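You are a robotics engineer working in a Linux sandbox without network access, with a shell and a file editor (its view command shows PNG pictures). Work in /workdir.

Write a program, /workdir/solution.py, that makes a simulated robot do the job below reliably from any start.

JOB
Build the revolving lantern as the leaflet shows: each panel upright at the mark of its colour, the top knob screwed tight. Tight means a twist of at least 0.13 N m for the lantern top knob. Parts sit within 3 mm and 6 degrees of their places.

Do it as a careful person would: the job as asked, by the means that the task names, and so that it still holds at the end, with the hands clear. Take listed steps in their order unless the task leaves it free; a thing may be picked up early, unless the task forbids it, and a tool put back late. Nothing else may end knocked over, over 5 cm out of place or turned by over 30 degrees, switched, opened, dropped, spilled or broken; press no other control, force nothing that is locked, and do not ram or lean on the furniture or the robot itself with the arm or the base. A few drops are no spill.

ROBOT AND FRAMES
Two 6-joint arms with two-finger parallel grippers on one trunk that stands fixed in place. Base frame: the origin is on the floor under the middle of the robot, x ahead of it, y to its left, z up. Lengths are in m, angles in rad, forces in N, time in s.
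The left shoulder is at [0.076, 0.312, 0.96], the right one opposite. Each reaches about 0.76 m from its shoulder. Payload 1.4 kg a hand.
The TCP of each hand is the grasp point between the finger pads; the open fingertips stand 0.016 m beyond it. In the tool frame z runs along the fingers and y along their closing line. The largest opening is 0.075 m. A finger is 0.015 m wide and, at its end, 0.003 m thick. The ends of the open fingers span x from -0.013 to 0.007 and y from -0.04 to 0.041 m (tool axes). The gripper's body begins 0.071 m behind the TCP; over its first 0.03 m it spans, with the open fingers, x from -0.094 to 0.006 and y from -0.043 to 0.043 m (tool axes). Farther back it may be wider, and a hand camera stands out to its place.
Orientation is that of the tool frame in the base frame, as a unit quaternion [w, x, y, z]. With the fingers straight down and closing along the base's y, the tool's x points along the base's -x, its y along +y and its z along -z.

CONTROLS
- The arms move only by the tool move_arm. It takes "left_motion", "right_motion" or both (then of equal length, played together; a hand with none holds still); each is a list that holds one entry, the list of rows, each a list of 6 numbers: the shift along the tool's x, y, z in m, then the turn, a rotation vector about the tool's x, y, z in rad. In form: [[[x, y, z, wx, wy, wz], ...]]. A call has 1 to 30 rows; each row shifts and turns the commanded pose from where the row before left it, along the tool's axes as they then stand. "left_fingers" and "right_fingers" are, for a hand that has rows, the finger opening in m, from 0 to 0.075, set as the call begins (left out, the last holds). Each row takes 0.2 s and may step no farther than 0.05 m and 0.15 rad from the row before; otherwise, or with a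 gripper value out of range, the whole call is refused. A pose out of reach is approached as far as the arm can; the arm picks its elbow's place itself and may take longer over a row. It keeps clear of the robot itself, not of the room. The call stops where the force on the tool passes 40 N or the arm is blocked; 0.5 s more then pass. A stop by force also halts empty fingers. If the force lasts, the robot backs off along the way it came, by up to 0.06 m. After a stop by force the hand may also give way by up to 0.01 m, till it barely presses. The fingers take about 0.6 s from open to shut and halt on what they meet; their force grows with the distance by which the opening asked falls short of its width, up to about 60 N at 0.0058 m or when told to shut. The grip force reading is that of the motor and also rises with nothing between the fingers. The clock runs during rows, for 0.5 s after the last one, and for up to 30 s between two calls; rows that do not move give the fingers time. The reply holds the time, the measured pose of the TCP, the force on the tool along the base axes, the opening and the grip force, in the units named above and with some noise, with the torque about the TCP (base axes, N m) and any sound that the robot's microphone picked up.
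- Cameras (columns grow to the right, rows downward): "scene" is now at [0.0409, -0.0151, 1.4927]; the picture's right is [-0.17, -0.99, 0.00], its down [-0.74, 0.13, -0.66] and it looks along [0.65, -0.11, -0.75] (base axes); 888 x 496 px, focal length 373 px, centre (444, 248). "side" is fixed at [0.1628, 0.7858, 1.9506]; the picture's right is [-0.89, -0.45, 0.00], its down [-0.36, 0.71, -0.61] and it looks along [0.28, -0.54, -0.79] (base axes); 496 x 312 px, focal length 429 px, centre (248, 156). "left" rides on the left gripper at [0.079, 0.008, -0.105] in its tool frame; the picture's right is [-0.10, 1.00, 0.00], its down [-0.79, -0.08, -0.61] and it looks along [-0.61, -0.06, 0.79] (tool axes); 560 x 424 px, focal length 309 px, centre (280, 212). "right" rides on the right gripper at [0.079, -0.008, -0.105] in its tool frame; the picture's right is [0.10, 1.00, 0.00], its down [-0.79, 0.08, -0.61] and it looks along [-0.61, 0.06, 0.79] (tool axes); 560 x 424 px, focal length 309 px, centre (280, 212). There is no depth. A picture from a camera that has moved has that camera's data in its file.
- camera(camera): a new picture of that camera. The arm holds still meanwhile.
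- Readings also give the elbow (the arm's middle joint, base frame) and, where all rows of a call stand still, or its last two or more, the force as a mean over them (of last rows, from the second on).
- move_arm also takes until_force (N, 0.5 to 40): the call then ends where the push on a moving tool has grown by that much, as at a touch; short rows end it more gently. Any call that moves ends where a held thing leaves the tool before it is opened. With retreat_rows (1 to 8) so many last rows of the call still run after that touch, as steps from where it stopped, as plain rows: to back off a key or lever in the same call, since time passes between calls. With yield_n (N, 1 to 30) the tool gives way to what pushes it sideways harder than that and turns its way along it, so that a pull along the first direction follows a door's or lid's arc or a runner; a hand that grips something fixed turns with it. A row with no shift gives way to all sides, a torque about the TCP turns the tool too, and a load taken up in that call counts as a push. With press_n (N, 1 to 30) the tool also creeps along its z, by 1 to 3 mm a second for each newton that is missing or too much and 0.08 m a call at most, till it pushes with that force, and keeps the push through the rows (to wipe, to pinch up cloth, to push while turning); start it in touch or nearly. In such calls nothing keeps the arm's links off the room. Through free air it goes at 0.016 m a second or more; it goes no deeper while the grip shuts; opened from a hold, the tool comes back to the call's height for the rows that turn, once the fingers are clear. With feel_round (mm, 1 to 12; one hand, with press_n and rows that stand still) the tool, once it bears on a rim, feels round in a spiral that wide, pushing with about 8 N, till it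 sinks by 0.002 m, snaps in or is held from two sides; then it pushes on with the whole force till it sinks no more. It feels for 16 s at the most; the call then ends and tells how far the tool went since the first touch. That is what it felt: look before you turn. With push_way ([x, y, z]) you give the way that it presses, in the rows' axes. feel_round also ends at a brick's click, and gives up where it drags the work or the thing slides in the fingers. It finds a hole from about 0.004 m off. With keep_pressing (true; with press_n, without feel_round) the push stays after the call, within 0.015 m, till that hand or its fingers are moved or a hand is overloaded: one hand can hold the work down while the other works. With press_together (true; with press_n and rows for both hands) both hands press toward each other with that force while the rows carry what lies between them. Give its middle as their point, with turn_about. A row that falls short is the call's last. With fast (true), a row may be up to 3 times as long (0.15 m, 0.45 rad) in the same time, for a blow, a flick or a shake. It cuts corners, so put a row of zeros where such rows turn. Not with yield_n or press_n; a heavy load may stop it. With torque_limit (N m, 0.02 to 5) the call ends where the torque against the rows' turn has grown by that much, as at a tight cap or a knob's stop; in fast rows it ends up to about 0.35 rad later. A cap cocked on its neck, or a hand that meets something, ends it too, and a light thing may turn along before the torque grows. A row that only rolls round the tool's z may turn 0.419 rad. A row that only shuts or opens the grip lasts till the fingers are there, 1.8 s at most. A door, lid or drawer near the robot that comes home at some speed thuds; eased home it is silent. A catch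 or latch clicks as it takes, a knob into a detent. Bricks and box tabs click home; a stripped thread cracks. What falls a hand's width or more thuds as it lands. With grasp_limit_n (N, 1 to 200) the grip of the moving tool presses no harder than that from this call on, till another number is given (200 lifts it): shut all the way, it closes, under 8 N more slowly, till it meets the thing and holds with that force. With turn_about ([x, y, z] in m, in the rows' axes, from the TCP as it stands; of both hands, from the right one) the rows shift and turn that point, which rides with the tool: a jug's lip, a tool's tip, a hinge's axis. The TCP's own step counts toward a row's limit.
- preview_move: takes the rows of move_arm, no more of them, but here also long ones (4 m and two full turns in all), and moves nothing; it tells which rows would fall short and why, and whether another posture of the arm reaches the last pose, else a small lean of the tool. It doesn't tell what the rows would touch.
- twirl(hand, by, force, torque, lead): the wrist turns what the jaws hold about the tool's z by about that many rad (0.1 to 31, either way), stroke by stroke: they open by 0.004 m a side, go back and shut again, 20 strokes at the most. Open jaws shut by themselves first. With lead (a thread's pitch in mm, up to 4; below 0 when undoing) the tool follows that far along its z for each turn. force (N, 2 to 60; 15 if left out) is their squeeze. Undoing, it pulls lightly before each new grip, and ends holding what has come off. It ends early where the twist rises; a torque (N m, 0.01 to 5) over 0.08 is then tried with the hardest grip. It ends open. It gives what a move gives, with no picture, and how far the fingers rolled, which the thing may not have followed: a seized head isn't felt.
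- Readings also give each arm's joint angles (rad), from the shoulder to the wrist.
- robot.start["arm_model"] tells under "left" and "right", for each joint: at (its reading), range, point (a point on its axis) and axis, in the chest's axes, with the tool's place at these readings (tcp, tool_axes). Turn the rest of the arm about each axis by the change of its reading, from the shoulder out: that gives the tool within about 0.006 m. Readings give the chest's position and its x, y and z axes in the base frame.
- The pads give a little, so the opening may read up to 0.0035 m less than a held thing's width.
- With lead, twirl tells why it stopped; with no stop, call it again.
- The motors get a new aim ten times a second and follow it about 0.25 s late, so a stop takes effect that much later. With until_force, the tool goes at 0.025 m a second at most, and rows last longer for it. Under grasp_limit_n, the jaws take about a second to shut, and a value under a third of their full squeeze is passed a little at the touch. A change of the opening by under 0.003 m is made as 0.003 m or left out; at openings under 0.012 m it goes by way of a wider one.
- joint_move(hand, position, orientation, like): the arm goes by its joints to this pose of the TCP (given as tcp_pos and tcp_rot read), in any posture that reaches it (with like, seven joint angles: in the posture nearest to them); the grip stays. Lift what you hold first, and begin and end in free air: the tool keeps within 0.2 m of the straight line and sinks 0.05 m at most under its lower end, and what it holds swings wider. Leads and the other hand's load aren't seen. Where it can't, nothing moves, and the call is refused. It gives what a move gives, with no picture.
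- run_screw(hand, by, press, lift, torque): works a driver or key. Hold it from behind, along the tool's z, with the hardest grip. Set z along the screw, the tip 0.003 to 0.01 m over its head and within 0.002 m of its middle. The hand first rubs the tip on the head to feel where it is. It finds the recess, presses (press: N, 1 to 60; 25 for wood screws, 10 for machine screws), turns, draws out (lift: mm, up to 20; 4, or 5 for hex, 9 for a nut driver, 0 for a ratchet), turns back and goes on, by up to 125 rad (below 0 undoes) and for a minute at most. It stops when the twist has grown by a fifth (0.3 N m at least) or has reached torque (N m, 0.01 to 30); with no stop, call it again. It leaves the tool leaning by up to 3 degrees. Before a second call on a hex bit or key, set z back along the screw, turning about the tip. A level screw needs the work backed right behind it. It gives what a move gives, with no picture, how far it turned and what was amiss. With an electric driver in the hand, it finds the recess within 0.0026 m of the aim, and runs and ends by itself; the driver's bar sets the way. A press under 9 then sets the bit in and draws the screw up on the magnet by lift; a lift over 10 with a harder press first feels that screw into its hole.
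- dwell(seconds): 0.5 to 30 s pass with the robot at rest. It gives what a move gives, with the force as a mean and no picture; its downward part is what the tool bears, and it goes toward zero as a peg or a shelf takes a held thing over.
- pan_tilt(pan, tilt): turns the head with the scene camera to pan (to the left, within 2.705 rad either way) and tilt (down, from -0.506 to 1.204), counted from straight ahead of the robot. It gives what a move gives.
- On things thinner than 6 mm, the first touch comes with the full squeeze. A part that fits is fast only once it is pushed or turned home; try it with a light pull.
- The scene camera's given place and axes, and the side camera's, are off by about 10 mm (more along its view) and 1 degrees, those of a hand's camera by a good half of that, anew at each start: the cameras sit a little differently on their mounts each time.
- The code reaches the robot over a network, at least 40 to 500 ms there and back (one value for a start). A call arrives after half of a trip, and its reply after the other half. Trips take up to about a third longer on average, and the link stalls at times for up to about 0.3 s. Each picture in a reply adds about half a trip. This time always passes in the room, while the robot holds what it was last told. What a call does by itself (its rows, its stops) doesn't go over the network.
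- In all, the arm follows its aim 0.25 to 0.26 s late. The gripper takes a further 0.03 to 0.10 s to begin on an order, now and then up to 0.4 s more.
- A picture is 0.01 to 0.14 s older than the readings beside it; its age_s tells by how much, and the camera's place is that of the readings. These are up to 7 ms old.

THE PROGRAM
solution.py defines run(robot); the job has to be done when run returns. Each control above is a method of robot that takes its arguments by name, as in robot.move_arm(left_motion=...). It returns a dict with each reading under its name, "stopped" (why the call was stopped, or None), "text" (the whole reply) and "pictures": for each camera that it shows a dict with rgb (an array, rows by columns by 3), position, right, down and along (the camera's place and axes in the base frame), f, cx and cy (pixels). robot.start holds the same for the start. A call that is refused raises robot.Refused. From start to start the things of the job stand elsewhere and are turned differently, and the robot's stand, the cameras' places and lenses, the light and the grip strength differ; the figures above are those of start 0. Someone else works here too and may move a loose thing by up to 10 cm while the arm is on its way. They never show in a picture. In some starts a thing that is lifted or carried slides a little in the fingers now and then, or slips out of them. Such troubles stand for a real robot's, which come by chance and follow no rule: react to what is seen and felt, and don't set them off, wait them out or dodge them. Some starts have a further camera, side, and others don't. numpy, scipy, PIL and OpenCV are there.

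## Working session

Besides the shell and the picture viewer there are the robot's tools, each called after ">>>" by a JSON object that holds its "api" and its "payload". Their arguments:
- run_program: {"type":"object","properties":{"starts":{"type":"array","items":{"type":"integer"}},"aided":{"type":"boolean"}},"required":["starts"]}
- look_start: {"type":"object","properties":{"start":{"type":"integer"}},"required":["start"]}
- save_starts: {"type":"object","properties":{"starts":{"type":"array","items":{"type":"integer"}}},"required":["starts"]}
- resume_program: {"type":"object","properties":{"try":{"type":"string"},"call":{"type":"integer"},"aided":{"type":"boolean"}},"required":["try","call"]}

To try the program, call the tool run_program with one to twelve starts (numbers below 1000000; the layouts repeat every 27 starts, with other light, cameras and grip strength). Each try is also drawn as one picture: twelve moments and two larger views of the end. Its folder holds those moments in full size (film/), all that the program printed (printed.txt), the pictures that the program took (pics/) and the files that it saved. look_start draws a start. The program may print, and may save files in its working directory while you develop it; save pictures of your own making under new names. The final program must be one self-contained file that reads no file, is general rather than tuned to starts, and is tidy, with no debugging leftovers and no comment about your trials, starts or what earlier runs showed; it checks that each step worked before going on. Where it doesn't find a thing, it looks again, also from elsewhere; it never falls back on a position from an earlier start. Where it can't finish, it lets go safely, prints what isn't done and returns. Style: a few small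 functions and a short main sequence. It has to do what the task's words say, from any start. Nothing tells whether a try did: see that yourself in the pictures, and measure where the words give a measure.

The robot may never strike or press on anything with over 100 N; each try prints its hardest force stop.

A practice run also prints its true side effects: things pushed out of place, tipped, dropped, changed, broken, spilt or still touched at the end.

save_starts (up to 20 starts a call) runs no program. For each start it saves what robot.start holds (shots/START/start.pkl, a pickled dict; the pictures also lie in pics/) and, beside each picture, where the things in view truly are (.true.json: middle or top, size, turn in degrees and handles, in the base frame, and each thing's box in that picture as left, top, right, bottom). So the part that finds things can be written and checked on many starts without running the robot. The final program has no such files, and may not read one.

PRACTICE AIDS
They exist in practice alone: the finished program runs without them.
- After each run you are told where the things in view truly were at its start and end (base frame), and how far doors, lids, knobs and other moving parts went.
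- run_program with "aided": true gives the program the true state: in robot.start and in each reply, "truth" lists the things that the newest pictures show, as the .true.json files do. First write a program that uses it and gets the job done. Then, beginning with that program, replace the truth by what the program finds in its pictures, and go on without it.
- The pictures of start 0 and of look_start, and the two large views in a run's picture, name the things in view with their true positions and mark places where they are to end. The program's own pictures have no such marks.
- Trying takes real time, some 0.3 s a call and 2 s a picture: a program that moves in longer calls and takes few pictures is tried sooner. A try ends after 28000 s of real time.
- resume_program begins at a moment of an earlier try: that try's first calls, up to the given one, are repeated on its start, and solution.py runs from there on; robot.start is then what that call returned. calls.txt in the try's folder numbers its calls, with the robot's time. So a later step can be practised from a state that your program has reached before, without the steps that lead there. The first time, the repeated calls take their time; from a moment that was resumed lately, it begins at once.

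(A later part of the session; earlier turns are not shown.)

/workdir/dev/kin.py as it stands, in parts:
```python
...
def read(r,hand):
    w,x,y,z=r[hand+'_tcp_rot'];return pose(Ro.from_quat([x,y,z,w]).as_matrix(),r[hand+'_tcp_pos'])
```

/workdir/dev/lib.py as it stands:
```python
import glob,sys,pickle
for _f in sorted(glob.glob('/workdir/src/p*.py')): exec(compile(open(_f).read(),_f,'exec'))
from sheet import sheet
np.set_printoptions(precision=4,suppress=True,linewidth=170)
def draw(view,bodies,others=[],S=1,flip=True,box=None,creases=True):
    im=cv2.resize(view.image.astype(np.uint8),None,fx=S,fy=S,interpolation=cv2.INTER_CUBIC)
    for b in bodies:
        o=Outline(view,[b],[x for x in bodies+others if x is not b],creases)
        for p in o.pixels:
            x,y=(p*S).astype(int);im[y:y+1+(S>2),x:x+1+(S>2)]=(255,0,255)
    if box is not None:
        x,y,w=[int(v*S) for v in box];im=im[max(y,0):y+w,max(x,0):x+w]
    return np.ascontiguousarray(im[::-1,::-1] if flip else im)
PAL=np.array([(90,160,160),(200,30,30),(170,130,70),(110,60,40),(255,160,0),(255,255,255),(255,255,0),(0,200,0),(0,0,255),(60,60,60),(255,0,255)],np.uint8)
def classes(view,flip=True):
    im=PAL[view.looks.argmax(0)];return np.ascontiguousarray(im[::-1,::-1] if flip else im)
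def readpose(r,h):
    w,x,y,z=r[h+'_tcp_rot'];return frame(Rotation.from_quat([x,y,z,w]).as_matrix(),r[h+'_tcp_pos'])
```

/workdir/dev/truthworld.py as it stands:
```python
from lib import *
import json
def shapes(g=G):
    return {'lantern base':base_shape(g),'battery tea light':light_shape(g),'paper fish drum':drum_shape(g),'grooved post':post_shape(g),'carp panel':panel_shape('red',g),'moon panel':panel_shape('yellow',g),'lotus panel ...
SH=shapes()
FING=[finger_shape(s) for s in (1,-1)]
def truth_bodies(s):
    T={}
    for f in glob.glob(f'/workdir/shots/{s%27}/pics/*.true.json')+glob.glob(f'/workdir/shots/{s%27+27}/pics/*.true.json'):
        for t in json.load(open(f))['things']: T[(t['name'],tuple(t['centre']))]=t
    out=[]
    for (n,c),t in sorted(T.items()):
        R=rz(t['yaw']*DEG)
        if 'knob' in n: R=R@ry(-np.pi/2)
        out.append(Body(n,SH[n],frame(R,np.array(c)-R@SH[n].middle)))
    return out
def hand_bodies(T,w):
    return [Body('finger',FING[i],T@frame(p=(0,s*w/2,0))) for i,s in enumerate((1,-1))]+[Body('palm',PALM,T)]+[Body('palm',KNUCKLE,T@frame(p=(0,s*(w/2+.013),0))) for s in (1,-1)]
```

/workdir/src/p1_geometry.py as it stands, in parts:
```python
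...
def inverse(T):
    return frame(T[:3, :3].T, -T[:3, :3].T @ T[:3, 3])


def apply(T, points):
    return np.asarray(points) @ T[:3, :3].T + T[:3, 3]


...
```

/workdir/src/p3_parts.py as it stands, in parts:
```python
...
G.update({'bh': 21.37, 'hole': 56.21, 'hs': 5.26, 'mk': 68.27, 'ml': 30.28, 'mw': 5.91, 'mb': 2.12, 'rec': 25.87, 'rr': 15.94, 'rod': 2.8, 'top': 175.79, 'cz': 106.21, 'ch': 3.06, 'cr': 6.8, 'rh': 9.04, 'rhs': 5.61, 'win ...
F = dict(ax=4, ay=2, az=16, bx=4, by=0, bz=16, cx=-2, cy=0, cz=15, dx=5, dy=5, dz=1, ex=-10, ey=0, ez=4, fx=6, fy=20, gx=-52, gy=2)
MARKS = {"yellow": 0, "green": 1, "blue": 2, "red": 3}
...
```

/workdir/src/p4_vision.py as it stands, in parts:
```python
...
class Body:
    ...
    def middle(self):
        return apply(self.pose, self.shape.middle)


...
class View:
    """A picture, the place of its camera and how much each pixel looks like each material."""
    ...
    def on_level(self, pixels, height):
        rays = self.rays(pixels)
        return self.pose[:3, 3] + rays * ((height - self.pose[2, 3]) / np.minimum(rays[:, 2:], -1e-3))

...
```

View /tmp/a.png

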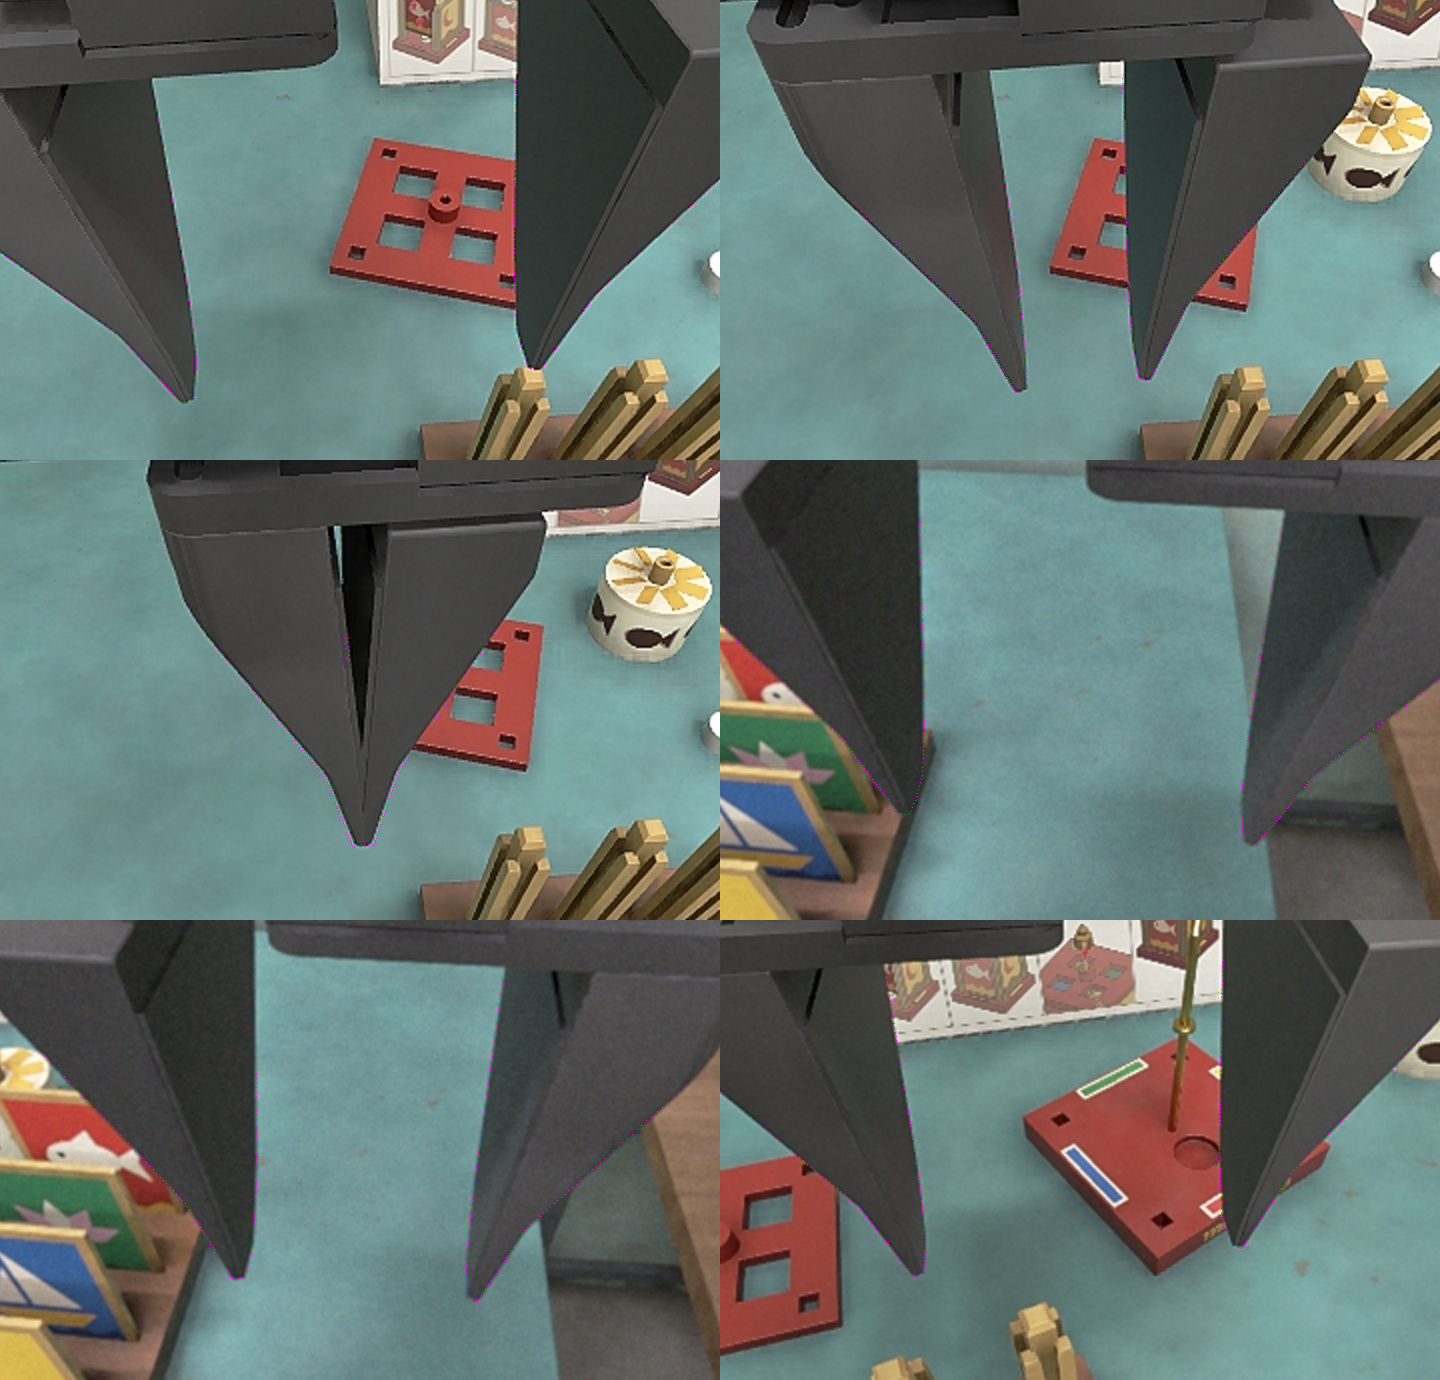

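```bash
cd /workdir; python3 - <<'E'
s=open('src/p3_parts.py').read()
a=s.index('F = dict');b=s.index('MARKS')
s=s[:a]+'''F = {'ax': 6.08, 'ay': 2.36, 'az': 16, 'bx': 5.35, 'by': -0.1, 'bz': 16, 'cx': -4.87, 'cy': -0.1, 'cz': 16.2, 'dx': 7.0, 'dy': 6.77, 'dz': -12.32, 'ex': -14.6, 'ey': -0.2, 'ez': 5.4, 'fx': 7.95, 'fy': 20.69, 'gx': -60.48, 'gy': 2.38}
'''+s[b:]
open('src/p3_parts.py','w').write(s)
E
cd dev; cat > /tmp/m.py <<'E'
import sys;sys.path.insert(0,'/workdir/dev')
from truthworld import *
for s in range(27):
    B={};P=[]
    for b in truth_bodies(s):
        B[b.name]=b
        if b.name=='grooved post': P.append(b)
    R=inverse(B['slotted block'].pose);S=inverse(B['post block'].pose)
    st=pickle.load(open(f'/workdir/shots/{s}/start.pkl','rb'));v=View(st['pictures']['scene'])
    m=(v.looks[0]>.5).astype(np.uint8);m=cv2.morphologyEx(m,cv2.MORPH_OPEN,np.ones((5,5)))
    yy,xx=np.nonzero(m);X=v.on_level(np.c_[xx,yy]+.5,TABLE);X=X[(X[:,0]>0.1)&(X[:,0]<.6)]
    ed=[np.percentile(X[np.abs(X[:,1]-y)<.02,0],0.5).round(3) for y in(-.2,0,.2)]
    d=lambda n:np.round([np.hypot(B[n].middle[0]-.06,B[n].middle[1]-y) for y in(.3,-.3)],2)
    print(s,[(n[0],*(apply(R,B[n+' panel'].middle)[:2]*1e3).round().astype(int).tolist()) for n in('moon','boat','lotus','carp')],sorted((apply(S,p.middle)[0]*1e3).round().astype(int).item() for p in P),'edge',np.array(ed),'carp',d('carp panel')[1],'knob',d('lantern top knob').min(),'drum',d('paper fish drum').min(),'light',d('battery tea light').min(),'roof',d('lantern roof').min(),'base',d('lantern base').min())
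E
python3 /tmp/m.py; cd ..; python3 dev/ba.py 2>&1 | tail -3
```

```text
0 [('m', 0, -74), ('b', 0, -23), ('l', 0, 23), ('c', 1, 77)] [-71, -23, 24, 72] edge [0.298 0.294 0.29 ] carp 0.49 knob 0.42 drum 0.55 light 0.36 roof 0.65 base 0.49
1 [('m', -1, -72), ('b', -1, -23), ('l', 0, 23), ('c', 0, 77)] [-72, -24, 24, 72] edge [0.245 0.244 0.246] carp 0.46 knob 0.62 drum 0.58 light 0.47 roof 0.53 base 0.5
2 [('m', 1, -73), ('b', 0, -23), ('l', 1, 23), ('c', 0, 76)] [-72, -24, 23, 72] edge [0.287 0.289 0.293] carp 0.51 knob 0.52 drum 0.63 light 0.52 roof 0.65 base 0.46
3 [('m', -1, -73), ('b', 0, -23), ('l', 0, 23), ('c', 1, 77)] [-72, -24, 24, 72] edge [0.296 0.293 0.293] carp 0.46 knob 0.52 drum 0.61 light 0.44 roof 0.54 base 0.54
4 [('m', -1, -73), ('b', 0, -23), ('l', 0, 23), ('c', 0, 76)] [-72, -24, 25, 73] edge [0.207 0.205 0.204] carp 0.41 knob 0.38 drum 0.58 light 0.31 roof 0.46 base 0.5
5 [('m', 0, -73), ('b', 0, -23), ('l', 1, 22), ('c', 1, 77)] [-73, -24, 24, 72] edge [0.361 0.361 0.364] carp 0.53 knob 0.71 drum 0.65 light 0.37 roof 0.72 base 0.52
6 [('m', 1, -72), ('b', 0, -23), ('l', 0, 24), ('c', 0, 77)] [-71, -24, 25, 72] edge [0.312 0.314 0.317] carp 0.48 knob 0.59 drum 0.67 light 0.56 roof 0.61 base 0.49
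7 [('m', -1, -73), ('b', 0, -23), ('l', -1, 23), ('c', -1, 77)] [-72, -25, 23, 71] edge [0.265 0.265 0.266] carp 0.42 knob 0.57 drum 0.43 light 0.32 roof 0.53 base 0.48
8 [('m', -1, -73), ('b', -1, -23), ('l', 0, 23), ('c', 1, 77)] [-72, -24, 24, 72] edge [0.25  0.249 0.251] carp 0.46 knob 0.43 drum 0.58 light 0.57 roof 0.53 base 0.47
9 [('m', 1, -73), ('b', 0, -23), ('l', 0, 23), ('c', -1, 77)] [-71, -24, 24, 72] edge [0.294 0.294 0.294] carp 0.47 knob 0.6 drum 0.66 light 0.46 roof 0.61 base 0.47
10 [('m', 0, -74), ('b', -1, -23), ('l', 0, 23), ('c', 0, 77)] [-72, -24, 24, 73] edge [0.236 0.236 0.239] carp 0.48 knob 0.5 drum 0.34 light 0.44 roof 0.57 base 0.56
11 [('m', 0, -73), ('b', 0, -22), ('l', 0, 24), ('c', 0, 77)] [-72, -25, 24, 72] edge [0.28  0.28  0.281] carp 0.51 knob 0.68 drum 0.47 light 0.31 roof 0.65 base 0.56
12 [('m', 0, -73), ('b', 0, -23), ('l', -1, 23), ('c', -1, 77)] [-72, -24, 24, 73] edge [0.251 0.249 0.248] carp 0.42 knob 0.63 drum 0.53 light 0.53 roof 0.63 base 0.39
13 [('m', 0, -74), ('b', 0, -23), ('l', 0, 23), ('c', -1, 77)] [-72, -24, 24, 71] edge [0.29  0.292 0.295] carp 0.47 knob 0.6 drum 0.68 light 0.31 roof 0.59 base 0.51
14 [('m', 1, -73), ('b', 0, -23), ('l', 0, 23), ('c', 0, 77)] [-72, -24, 23, 72] edge [0.209 0.209 0.212] carp 0.43 knob 0.5 drum 0.38 light 0.29 roof 0.54 base 0.51
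15 [('m', 0, -73), ('b', 0, -23), ('l', 0, 23), ('c', 0, 77)] [-72, -24, 24, 72] edge [0.294 0.294 0.295] carp 0.51 knob 0.56 drum 0.63 light 0.64 roof 0.57 base 0.51
16 [('m', 1, -74), ('b', 0, -24), ('l', 0, 23), ('c', 0, 76)] [-73, -24, 23, 72] edge [0.36  0.362 0.363] carp 0.53 knob 0.69 drum 0.67 light 0.52 roof 0.67 base 0.53
17 [('m', 0, -74), ('b', 0, -23), ('l', 0, 22), ('c', 0, 76)] [-72, -23, 24, 73] edge [0.302 0.303 0.307] carp 0.56 knob 0.52 drum 0.63 light 0.5 roof 0.63 base 0.5
18 [('m', -1, -72), ('b', 0, -22), ('l', 0, 24), ('c', 0, 77)] [-72, -23, 24, 72] edge [0.261 0.258 0.256] carp 0.52 knob 0.6 drum 0.5 light 0.42 roof 0.52 base 0.54
19 [('m', 0, -73), ('b', 0, -23), ('l', 0, 23), ('c', -1, 77)] [-72, -24, 24, 72] edge [0.19  0.189 0.189] carp 0.44 knob 0.41 drum 0.27 light 0.56 roof 0.51 base 0.48
20 [('m', 0, -72), ('b', -1, -23), ('l', 0, 23), ('c', 0, 77)] [-72, -24, 24, 72] edge [0.25  0.246 0.243] carp 0.46 knob 0.53 drum 0.28 light 0.58 roof 0.5 base 0.46
21 [('m', -1, -73), ('b', 0, -22), ('l', 0, 23), ('c', 1, 78)] [-72, -25, 23, 72] edge [0.36  0.358 0.36 ] carp 0.51 knob 0.65 drum 0.61 light 0.66 roof 0.61 base 0.51
22 [('m', 1, -74), ('b', 0, -23), ('l', 0, 23), ('c', -1, 77)] [-71, -24, 24, 72] edge [0.349 0.352 0.354] carp 0.53 knob 0.51 drum 0.65 light 0.47 roof 0.62 base 0.53
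23 [('m', 0, -73), ('b', 0, -23), ('l', 0, 23), ('c', 0, 76)] [-72, -24, 24, 72] edge [0.241 0.239 0.24 ] carp 0.4 knob 0.62 drum 0.62 light 0.55 roof 0.51 base 0.51
24 [('m', 0, -73), ('b', 0, -23), ('l', 1, 23), ('c', 1, 77)] [-72, -25, 24, 72] edge [0.217 0.216 0.218] carp 0.5 knob 0.62 drum 0.25 light 0.29 roof 0.61 base 0.47
25 [('m', -1, -73), ('b', 0, -23), ('l', 0, 23), ('c', 0, 77)] [-72, -24, 24, 72] edge [0.305 0.305 0.305] carp 0.5 knob 0.59 drum 0.39 light 0.6 roof 0.58 base 0.52
26 [('m', 0, -73), ('b', 0, -23), ('l', 0, 23), ('c', 0, 77)] [-72, -25, 24, 72] edge [0.286 0.287 0.286] carp 0.49 knob 0.59 drum 0.65 light 0.34 roof 0.64 base 0.56

 7 {'post': (0.34, 0.68), 'base': (0.25, 0.75), 'roof': (0.2, 0.84), 'block': (0.4, 0.54), 'light': (0.31, 0.67), 'panel': (0.25, 0.67), 'knob': (0.36, 0.68), 'drum': (0.28, 0.69)}
{'bh': 21.82, 'hole': 56.17, 'hs': 5.26, 'mk': 68.19, 'ml': 30.23, 'mw': 5.83, 'mb': 2.04, 'rec': 25.91, 'rr': 15.92, 'rod': 2.8, 'top': 178.15, 'cz': 106.5, 'ch': 3.17, 'cr': 6.82, 'rh': 9.05, 'rhs': 5.58, 'win': 28.12, 'ws': 16.07, 'boss': 11.78, 'rho': 3.56, 'lh': 17.0, 'fr': 3.59, 'dh': 52.2, 'hub': 7.83, 'pg': 2.78, 'p0': 14.86, 'p1': 132.8, 'pt': 4.91, 'pc': 3.28, 'pl': 2.5, 'rl': 4.48, 'rc': 0.37, 'at': 2.07, 'af': 6.27, 'kr': 12.47, 'kb': 15.71, 'kn': 6.63, 'k1': 20.53, 'kf': 7.73, 'k2': 24.73}
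```

```bash
cd /workdir; ls; ls src dev runs; wc -l src/*.py dev/*.py; cat src/p1_geometry.py src/p2_shapes.py
```

```text
dev
pics
runs
shots
solution.py
src
start0
dev:
__pycache__
ba.pkl
ba.py
bafinger.py
kin.py
kin0.py
kinerr.py
lib.py
rb.py
sheet.py
tints.pkl
tints.py
truthworld.py
zoom.py

runs:
003_start0
004_start0
005_start1
005_start8

src:
p1_geometry.py
p2_shapes.py
p3_parts.py
p4_vision.py
   81 src/p1_geometry.py
   75 src/p2_shapes.py
   73 src/p3_parts.py
  188 src/p4_vision.py
   87 dev/ba.py
   43 dev/bafinger.py
   39 dev/kin.py
   18 dev/kin0.py
   18 dev/kinerr.py
   18 dev/lib.py
   33 dev/rb.py
   13 dev/sheet.py
   30 dev/tints.py
   18 dev/truthworld.py
   10 dev/zoom.py
  744 total
import cv2
import numpy as np
from scipy.spatial import ConvexHull
from scipy.spatial.transform import Rotation

MM = 0.001
DEG = np.pi / 180
UP = np.array([0.0, 0.0, 1.0])
TABLE = 0.74
SIDE = {"left": 1, "right": -1}


# ---------------------------------------------------------------- frames

def turn(vector):
    return Rotation.from_rotvec(vector).as_matrix()


def rx(a):
    return turn([a, 0, 0])


def ry(a):
    return turn([0, a, 0])


def rz(a):
    return turn([0, 0, a])


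def frame(R=np.eye(3), p=(0, 0, 0)):
    T = np.eye(4)
    T[:3, :3], T[:3, 3] = R, p
    return T


def inverse(T):
    return frame(T[:3, :3].T, -T[:3, :3].T @ T[:3, 3])


def apply(T, points):
    return np.asarray(points) @ T[:3, :3].T + T[:3, 3]


def shifted(T, by):
    return frame(T[:3, :3], T[:3, 3] + by)


def nudge(d):
    """The frame that a shift and a rotation vector lead to."""
    return frame(turn(d[3:]), d[:3])


def gap(A, B):
    """The shift and the rotation vector from frame A to frame B, in A's axes."""
    D = inverse(A) @ B
    return np.r_[D[:3, 3], Rotation.from_matrix(D[:3, :3]).as_rotvec()]


def unit(v):
    return v / (np.linalg.norm(v, axis=-1, keepdims=True) + 1e-12)


def heading(v):
    return np.arctan2(v[1], v[0])


def wrap(a, period=2 * np.pi):
    return (a + period / 2) % period - period / 2


def lean(T):
    """How far the frame's z axis is from upright."""
    return np.arccos(np.clip(T[2, 2], -1, 1))


def upright(T):
    """The frame turned the shortest way so that its z axis points up."""
    return frame(turn(unit(np.cross(T[:3, 2], UP)) * lean(T)) @ T[:3, :3], T[:3, 3])


# ---------------------------------------------------------------- shapes

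MATERIALS = ["table", "red", "wood", "block", "brass", "white", "yellow", "green", "blue", "grey", "other"]
M = {name: i for i, name in enumerate(MATERIALS)}


def box(material, *levels, at=(0, 0)):
    """A convex stack of rectangles: levels are (z, half width, half depth) in mm."""
    return material, np.array([(at[0] + i * a, at[1] + j * b, z)
                               for z, a, b in levels for i in (-1, 1) for j in (-1, 1)]) * MM


def lathe(material, *levels, at=(0, 0)):
    """A convex stack of circles: levels are (z, radius) in mm."""
    angles = np.arange(24) * np.pi / 12
    return material, np.array([(at[0] + 1.005 * r * np.cos(a), at[1] + 1.005 * r * np.sin(a), z)
                               for z, r in levels for a in angles]) * MM


def patch(material, z, a, b, at=(0, 0)):
    """A flat mark or the mouth of a hole."""
    return box(material, (z, a, b), (z + 0.04, a, b), at=at)


def quarter(solid, k):
    return solid[0], solid[1] @ rz(k * np.pi / 2).T


class Shape:
    """Convex solids with points along their edges, for drawing, fitting and keeping clear."""

    def __init__(self, solids, spacing=2.5 * MM):
        hulls = [ConvexHull(points) for _, points in solids]
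        faces = [np.unique(h.equations.round(7), axis=0) for h in hulls]
        most = max(map(len, faces))
        self.planes = np.array([np.vstack([f] + [f[:1]] * (most - len(f))) for f in faces])
        self.material = np.array([M[name] for name, _ in solids])
        self.centres = np.array([(h.min_bound + h.max_bound) / 2 for h in hulls])
        self.radii = np.array([np.linalg.norm(h.points - c, axis=1).max() for h, c in zip(hulls, self.centres)])
        self.corners = np.vstack([points for _, points in solids])
        self.middle = (self.corners.min(0) + self.corners.max(0)) / 2
        rows = np.array([row for hull in hulls for row in self.edge_points(hull, spacing)])
        self.points, self.tangents, self.sides = rows[:, :3], rows[:, 3:6], rows[:, 6:12].reshape(-1, 2, 3)
        self.length, self.sharp = rows[:, 12], rows[:, 13] > 0

    @staticmethod
    def edge_points(hull, spacing):
        thick = (hull.max_bound - hull.min_bound).min() > 0.5 * MM
        for i, neighbours in enumerate(hull.neighbors):
            for corner, j in enumerate(neighbours):
                m, n = hull.equations[i, :3], hull.equations[j, :3]
                a, b = hull.points[np.delete(hull.simplices[i], corner)]
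                length = np.linalg.norm(b - a)
                if i < j and m @ n < 0.9999 and length > 0.3 * MM:
                    count = max(1, round(length / spacing))
                    for t in (np.arange(count) + 0.5) / count:
                        yield np.r_[a + t * (b - a), (b - a) / length, m, n, length / count, thick and m @ n < 0.5]

    def cast(self, origin, rays):
        """How far each unit ray goes till it meets the shape, and the material there."""
        to = self.centres - origin
        along = rays @ to.T
        i, k = np.nonzero((to ** 2).sum(1) - along ** 2 < self.radii ** 2)
        depth = np.full(along.shape, np.inf)
        rate = np.einsum("npk,nk->np", self.planes[k, :, :3], rays[i]) + 1e-12
        t = -(self.planes @ np.r_[origin, 1])[k] / rate
        enter, leave = np.where(rate < 0, t, -np.inf).max(1), np.where(rate > 0, t, np.inf).min(1)
        depth[i, k] = np.where((enter < leave) & (enter > 0), enter, np.inf)
        return depth.min(1), self.material[depth.argmin(1)]

    def distance(self, points):
        """A lower bound of each point's distance from the shape."""
        return (np.einsum("spk,nk->nsp", self.planes[:, :, :3], points) + self.planes[:, :, 3]).max(2).min(1)
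```

```bash
cd /workdir; cat src/p3_parts.py src/p4_vision.py
```

```text
# ---------------------------------------------------------------- the kit and the hand (mm, z = 0 at the foot)
G = dict(base=76, bh=20, hole=56, hs=5.3, mk=69.5, ml=30, mw=6, mb=2, rec=26, rr=15.7, rod=3, top=175, cz=100, ch=4, cr=7,
         roof=73, rh=8, rhs=5.6, win=28, ws=16, boss=12, rho=3.7,
         lr=15, lh=17, fr=3.2, dr=40, dh=52, hub=7,
         pw=9, pg=2.5, p0=13, p1=136, pt=5, pc=3.6, pl=3, rl=5, rc=1.3,
         aw=50.5, at=2, ah=119, af=5, kr=13, kb=15, kn=5, k1=20.5, kf=6, k2=23)
G.update({'bh': 21.37, 'hole': 56.21, 'hs': 5.26, 'mk': 68.27, 'ml': 30.28, 'mw': 5.91, 'mb': 2.12, 'rec': 25.87, 'rr': 15.94, 'rod': 2.8, 'top': 175.79, 'cz': 106.21, 'ch': 3.06, 'cr': 6.8, 'rh': 9.04, 'rhs': 5.61, 'win': 28.13, 'ws': 16.07, 'boss': 11.76, 'rho': 3.77, 'lh': 17.06, 'fr': 3.55, 'dh': 52.15, 'hub': 7.79, 'pg': 2.81, 'p0': 13.0, 'p1': 133.02, 'pt': 4.92, 'pc': 3.23, 'pl': 2.44, 'rl': 4, 'rc': 1.2, 'at': 2.07, 'af': 6.28, 'kr': 12.25, 'kb': 16.04, 'kn': 6.52, 'k1': 20.86, 'kf': 7.32, 'k2': 25.39})
F = {'ax': 6.08, 'ay': 2.36, 'az': 16, 'bx': 5.35, 'by': -0.1, 'bz': 16, 'cx': -4.87, 'cy': -0.1, 'cz': 16.2, 'dx': 7.0, 'dy': 6.77, 'dz': -12.32, 'ex': -14.6, 'ey': -0.2, 'ez': 5.4, 'fx': 7.95, 'fy': 20.69, 'gx': -60.48, 'gy': 2.38}
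MARKS = {"yellow": 0, "green": 1, "blue": 2, "red": 3}


def base_shape(g=G):
    solids = [box("red", (0, g['base'], g['base']), (g['bh'], g['base'], g['base'])),
              lathe("other", (g['bh'], g['rr']), (g['bh'] + .04, g['rr']), at=(0, -g['rec'])),
              lathe("brass", (g['bh'], g['rod']), (g['top'] - 1, g['rod']), (g['top'], 2)), lathe("brass", (g['cz'], g['cr']), (g['cz'] + g['ch'], g['cr']))]
    for colour, k in MARKS.items():
        solids += [quarter(solid, k) for solid in (patch("other", g['bh'], g['hs'], g['hs'], (g['hole'], g['hole'])), patch("white", g['bh'], g['mw'], g['ml'], (g['mk'], 0)),
                                                   patch(colour, g['bh'] + .1, g['mw'] - g['mb'], g['ml'] - g['mb'], (g['mk'], 0)))]
    return Shape(solids, 4 * MM)


def roof_shape(g=G):
    solids = [box("red", (0, g['roof'], g['roof']), (g['rh'], g['roof'], g['roof'])), lathe("red", (g['rh'], g['boss']), (24, g['boss'])),
              lathe("other", (24, g['rho']), (24.04, g['rho']))]
    for k in range(4):
        solids += [quarter(patch("other", g['rh'], g['rhs'], g['rhs'], (g['hole'], g['hole'])), k), quarter(patch("other", g['rh'], g['ws'], g['ws'], (g['win'], g['win'])), k)]
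    return Shape(solids, 4 * MM)


def post_shape(g=G):
    h = (g['pw'] - g['pg']) / 2
    c = g['pg'] + h
    top = box("wood", (g['p1'], h - g['rc'] / 2, h - g['rc'] / 2), at=(c + g['rc'] / 2,) * 2)[1]
    rail = ("wood", np.vstack([box("wood", (g['p0'], h, h), (g['p1'] - g['rl'], h, h), at=(c, c))[1], top]))
    core = box("wood", (0, g['pc'], g['pc']), (g['pl'], g['pt'], g['pt']), (148 - g['pl'], g['pt'], g['pt']), (148, g['pc'], g['pc']))
    return Shape([core] + [quarter(rail, k) for k in range(4)])


def panel_shape(colour, g=G):
    return Shape([box("wood", (0, g['aw'], g['at']), (g['ah'], g['aw'], g['at']))] +
                 [box(colour, (g['af'], g['aw'] - g['af'], 0.02), (g['ah'] - g['af'], g['aw'] - g['af'], 0.02), at=(0, s * (g['at'] + .02))) for s in (-1, 1)], 3 * MM)


def light_shape(g=G):
    return Shape([lathe("white", (0, g['lr']), (g['lh'], g['lr'])), lathe("brass", (g['lh'], 2), (22, g['fr']), (31, 0.6))], 2 * MM)


def drum_shape(g=G):
    return Shape([lathe("white", (0, g['dr']), (g['dh'], g['dr'])), lathe("wood", (g['dh'], g['hub']), (68, g['hub']))], 3 * MM)


def knob_shape(g=G):
    return Shape([lathe("brass", (0, g['kr'] - 1.5), (2, g['kr']), (g['kb'], g['kr']), (g['k1'], g['kn'])), lathe("brass", (g['k1'], g['kn']), (g['k2'], g['kf']), (33, 0.8))], 1.5 * MM)


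def stand_shape(g=G):
    return Shape([box("block", (0, 100, 40), (24, 100, 40))], 5 * MM)


def rack_shape(g=G):
    return Shape([box("block", (0, 65, 100), (26, 65, 100))], 5 * MM)


def finger_shape(side, g=F):
    A, B, C, D, E = ([g[n + k] for k in "xyz"] for n in "abcde")
    mid = [D[0], 0.3, D[2]]
    return Shape([("grey", np.array(points) * [1, side, 1] * MM) for points in ([A, B, C, D, E, mid], [D, E, mid, [g['fx'], g['fy'], -48], [g['gx'], g['gy'], -48], [g['fx'], 3, -48]])], 1 * MM)


KNUCKLE = Shape([box("grey", (-72, 49, 15), (-46, 49, 15), at=(-42, 0))], 10 * MM)
PALM = Shape([box("grey", (-100, 48, 48), (-60, 48, 48), at=(-43, 0))], 10 * MM)


# ---------------------------------------------------------------- seeing

# Per material: mean and spread of log red/green, log blue/green and log brightness, against the table's.
TINTS = {
    "table": ([0.01, 0.0, -0.1], [0.05, 0.035, 0.3]),
    "red": ([0.92, -0.08, -0.35], [0.19, 0.05, 0.35]),
    "wood": ([0.43, -0.38, -0.35], [0.05, 0.07, 0.45]),
    "block": ([0.51, -0.19, -0.4], [0.05, 0.05, 0.3]),
    "brass": ([0.35, -0.54, -0.45], [0.12, 0.09, 0.35]),
    "white": ([0.28, -0.07, 0.2], [0.06, 0.06, 0.25]),
    "yellow": ([0.44, -0.72, -0.05], [0.06, 0.11, 0.3]),
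    "green": ([-0.2, -0.31, -0.5], [0.14, 0.07, 0.35]),
    "blue": ([-0.12, 0.34, -0.4], [0.12, 0.1, 0.35]),
    "grey": ([0.25, -0.02, -0.85], [0.06, 0.045, 0.3]),
    "other": ([0.4, -0.1, -0.3], [0.6, 0.5, 1.2]),
}


class Body:
    """A shape at a place."""

    def __init__(self, name, shape, pose):
        self.name, self.shape, self.pose = name, shape, pose

    def cast(self, origin, rays):
        return self.shape.cast(apply(inverse(self.pose), origin), rays @ self.pose[:3, :3])

    @property
    def middle(self):
        return apply(self.pose, self.shape.middle)


def cast(bodies, origin, rays):
    """Per ray: the distance to the nearest body, its material and its number (-1 for none)."""
    depth, material, owner = np.full(len(rays), np.inf), np.full(len(rays), M["other"]), np.full(len(rays), -1)
    for number, body in enumerate(bodies):
        d, m = body.cast(origin, rays)
        nearer = d < depth
        depth[nearer], material[nearer], owner[nearer] = d[nearer], m[nearer], number
    return depth, material, owner


def sample(image, pixels):
    """The image's values at these places; the middle of its first pixel is (0.5, 0.5)."""
    xy = (pixels.reshape(len(pixels), -1, 2) - 0.5).astype(np.float32)
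    return cv2.remap(image, xy, None, cv2.INTER_LINEAR, borderMode=cv2.BORDER_REPLICATE).reshape(pixels.shape[:-1] + image.shape[2:])


class View:
    """A picture, the place of its camera and how much each pixel looks like each material."""

    def __init__(self, picture, pose=None, table_tint=None):
        self.image = picture["rgb"].astype(np.float32)
        self.f, self.centre = picture["f"], np.array([picture["cx"], picture["cy"]])
        axes = np.array([picture["right"], picture["down"], picture["along"]]).T
        self.pose = frame(Rotation.from_matrix(axes).as_matrix(), picture["position"]) if pose is None else pose
        self.screens = []
        logs = np.log(cv2.GaussianBlur(self.image, (0, 0), 0.6) + 10)
        tint = np.dstack([logs[..., 0] - logs[..., 1], logs[..., 2] - logs[..., 1], logs.mean(2)])
        self.table_tint = self.find_table_tint(tint, table_tint)
        self.tint = tint - self.table_tint
        self.looks = likeness(self.tint)

    def find_table_tint(self, tint, earlier):
        pixels = np.mgrid[4:self.image.shape[1]:8, 4:self.image.shape[0]:8].reshape(2, -1).T
        spots = self.on_level(pixels, TABLE)
        values = tint[pixels[:, 1], pixels[:, 0]][(np.abs(spots[:, :2] - [0.55, 0]) < [0.3, 0.55]).all(1)]
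        teal = values[(values[:, 0] < -0.08) & (np.abs(values[:, 1]) < 0.22) & (values[:, 2] > 4)]
        if len(teal) < 100 and earlier is not None:
            return earlier
        return np.median(teal, axis=0) if len(teal) else np.array([-0.26, 0, 4.95])

    def project(self, points):
        local = apply(inverse(self.pose), points)
        return local[..., :2] / np.maximum(local[..., 2:], 0.01) * self.f + self.centre

    def rays(self, pixels):
        return unit(np.c_[(pixels - self.centre) / self.f, np.ones(len(pixels))]) @ self.pose[:3, :3].T

    def on_level(self, pixels, height):
        rays = self.rays(pixels)
        return self.pose[:3, 3] + rays * ((height - self.pose[2, 3]) / np.minimum(rays[:, 2:], -1e-3))

    def inside(self, pixels, border=3):
        return ((pixels > border) & (pixels < np.array(self.image.shape[1::-1]) - border)).all(-1)


def likeness(tint):
    looks = []
    for mean, spread in TINTS.values():
        d2 = (((tint - np.float32(mean)) / np.float32(spread)) ** 2).sum(-1)
        looks.append((1 + d2 / 8) ** -5.5 / np.prod(spread))
    looks = np.array(looks, np.float32)
    looks /= looks.sum(0)
    wood, brass, yellow = looks[[M["wood"], M["brass"], M["yellow"]]]
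    looks[[M["wood"], M["brass"], M["yellow"]]] = wood + 0.7 * brass, brass + 0.7 * (wood + yellow), yellow + 0.7 * brass
    return looks


class Outline:
    """The points of the bodies' edges that a view should show, and the materials on their two sides."""

    def __init__(self, view, bodies, others, creases=False):
        eye, rows = view.pose[:3, 3], []
        for body in bodies:
            shape, R = body.shape, body.pose[:3, :3]
            facing = np.einsum("nsk,nk->ns", shape.sides, apply(inverse(body.pose), eye) - shape.points) > 0
            crease = facing.all(1) & shape.sharp & creases
            use = (facing[:, 0] != facing[:, 1]) | crease
            rows.append(np.c_[apply(body.pose, shape.points[use]), shape.tangents[use] @ R.T, shape.length[use]])
        rows = np.vstack(rows)
        rows = rows[view.inside(view.project(rows[:, :3])) & ((rows[:, :3] - eye) @ view.pose[:3, 2] > 0.02)]
        points, pixels = rows[:, :3], view.project(rows[:, :3])
        along = view.project(points + rows[:, 3:6] * rows[:, 6:]) - pixels
        normals = unit(along)[:, ::-1] * [1, -1]
        rays = view.rays(np.vstack([pixels, pixels - 1.2 * normals, pixels + 1.2 * normals]))
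        depth, material, owner = (a.reshape(3, -1) for a in cast(bodies + others + view.screens, eye, rays))
        distance = np.linalg.norm(points - eye, axis=1)
        own = (owner[1:] >= 0) & (owner[1:] < len(bodies))
        clear = (depth[0] > distance - 1 * MM) & (own | (depth[1:] > distance - 1 * MM)).all(0)
        keep = clear & own.any(0) & (creases | (material[1] != material[2]))
        self.view, self.points, self.pixels, self.normals = view, points[keep], pixels[keep], normals[keep]
        self.material, self.own = material[1:, keep], own[:, keep] & (material[1:, keep] != M["other"])
        self.weight = np.minimum(np.linalg.norm(along[keep], axis=1) / 4, 1) * np.where(self.material[0] == self.material[1], 0.3, 1)

    def measure(self, reach):
        """Score each place across each edge point: is an edge there, with the right materials beside it?"""
        steps = np.arange(-reach - 2, reach + 2.1, 0.5)
        lines = self.pixels[:, None] + self.normals[:, None] * steps[:, None]
        tangents = self.normals[:, None, ::-1] * [1, -1]
        colours = sum(sample(self.view.image, lines + t * tangents) for t in (-1.2, 0, 1.2)) / 3
        change = np.linalg.norm(colours[:, 5:-3] - colours[:, 3:-5], axis=2)
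        step = np.zeros(change.shape)
        for side in (0, 1):
            for material in np.unique(self.material[side, self.own[side]]):
                rows = self.own[side] & (self.material[side] == material)
                look = sample(self.view.looks[material], lines[rows])
                near = np.maximum(*((look[:, :-8], look[:, 2:-6]), (look[:, 8:], look[:, 6:-2]))[side])
                far = (look[:, 8:], look[:, :-8])[side]
                behind = self.material[1 - side, rows, None]
                share = np.where(behind == material, 1, np.where(behind == M["other"], 0.6, 0.85))
                step[rows] += np.where(behind == material, near * far, near * (1 - share * far)) / self.own[:, rows].sum(0)[:, None]
        peak = np.pad((change[:, 1:-1] >= change[:, :-2]) & (change[:, 1:-1] > change[:, 2:]), ((0, 0), (1, 1)))
        before, after = np.roll(change, 1, 1), np.roll(change, -1, 1)
        self.offsets = steps[4:-4] + peak * 0.25 * (after - before) / (2 * change - before - after + 1e-6)
        self.scores = peak * step * change / (change + 12)

    def motion(self, pivot):
        """How far each point moves across its edge, in pixels, as the bodies shift and turn about the pivot frame."""
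        local = apply(inverse(self.view.pose), self.points)
        slope = np.c_[self.normals, -(self.normals * local[:, :2]).sum(1) / local[:, 2]] * self.view.f / local[:, 2:]
        slope = slope @ self.view.pose[:3, :3].T @ pivot[:3, :3]
        return np.c_[slope, np.cross(apply(inverse(pivot), self.points), slope)]


def fit(views, bodies, others, pivot, spread, reaches=(12, 5, 2.5, 2)):
    """Move the bodies, as one, onto their edges in the views.

    spread is how far they may be off along and about the pivot frame's axes. Returns the share of the edges
    that were found, their number, and the information matrix of the result.
    """
    start, prior = pivot, np.diag(np.asarray(spread, float) ** -2)
    share, count, information = 0.0, 0.0, np.zeros((6, 6))
    for reach in reaches:
        outlines = [o for o in (Outline(v, bodies, others, creases=reach <= 2) for v in views) if len(o.points)]
        if not outlines:
            return 0.0, 0.0, information
        for outline in outlines:
            outline.measure(reach)
        J = np.vstack([o.motion(pivot) for o in outlines])
        offsets, scores, weight = (np.concatenate([getattr(o, a) for o in outlines]) for a in ("offsets", "scores", "weight"))
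        so_far, d = gap(start, pivot), np.zeros(6)
        for width in np.geomspace(reach * 0.6, max(reach * 0.12, 0.5), 8):
            miss = offsets - (J @ d)[:, None]
            vote = scores ** 2 * np.exp(-0.5 * (miss / width) ** 2)
            w = weight * vote.sum(1) / (vote.sum(1) + 0.05) / max(width, 0.7) ** 2
            aim = (vote * offsets).sum(1) / (vote.sum(1) + 1e-9)
            information = J.T @ (J * w[:, None])
            d = np.linalg.solve(information + prior, J.T @ (w * aim) - prior @ so_far)
        count = (weight * ((scores > 0.15) & (np.abs(offsets - (J @ d)[:, None]) < 1)).any(1)).sum()
        share = count / weight.sum()
        move = pivot @ nudge(d) @ inverse(pivot)
        pivot = move @ pivot
        for body in bodies:
            body.pose = move @ body.pose
    return share, count, information
```

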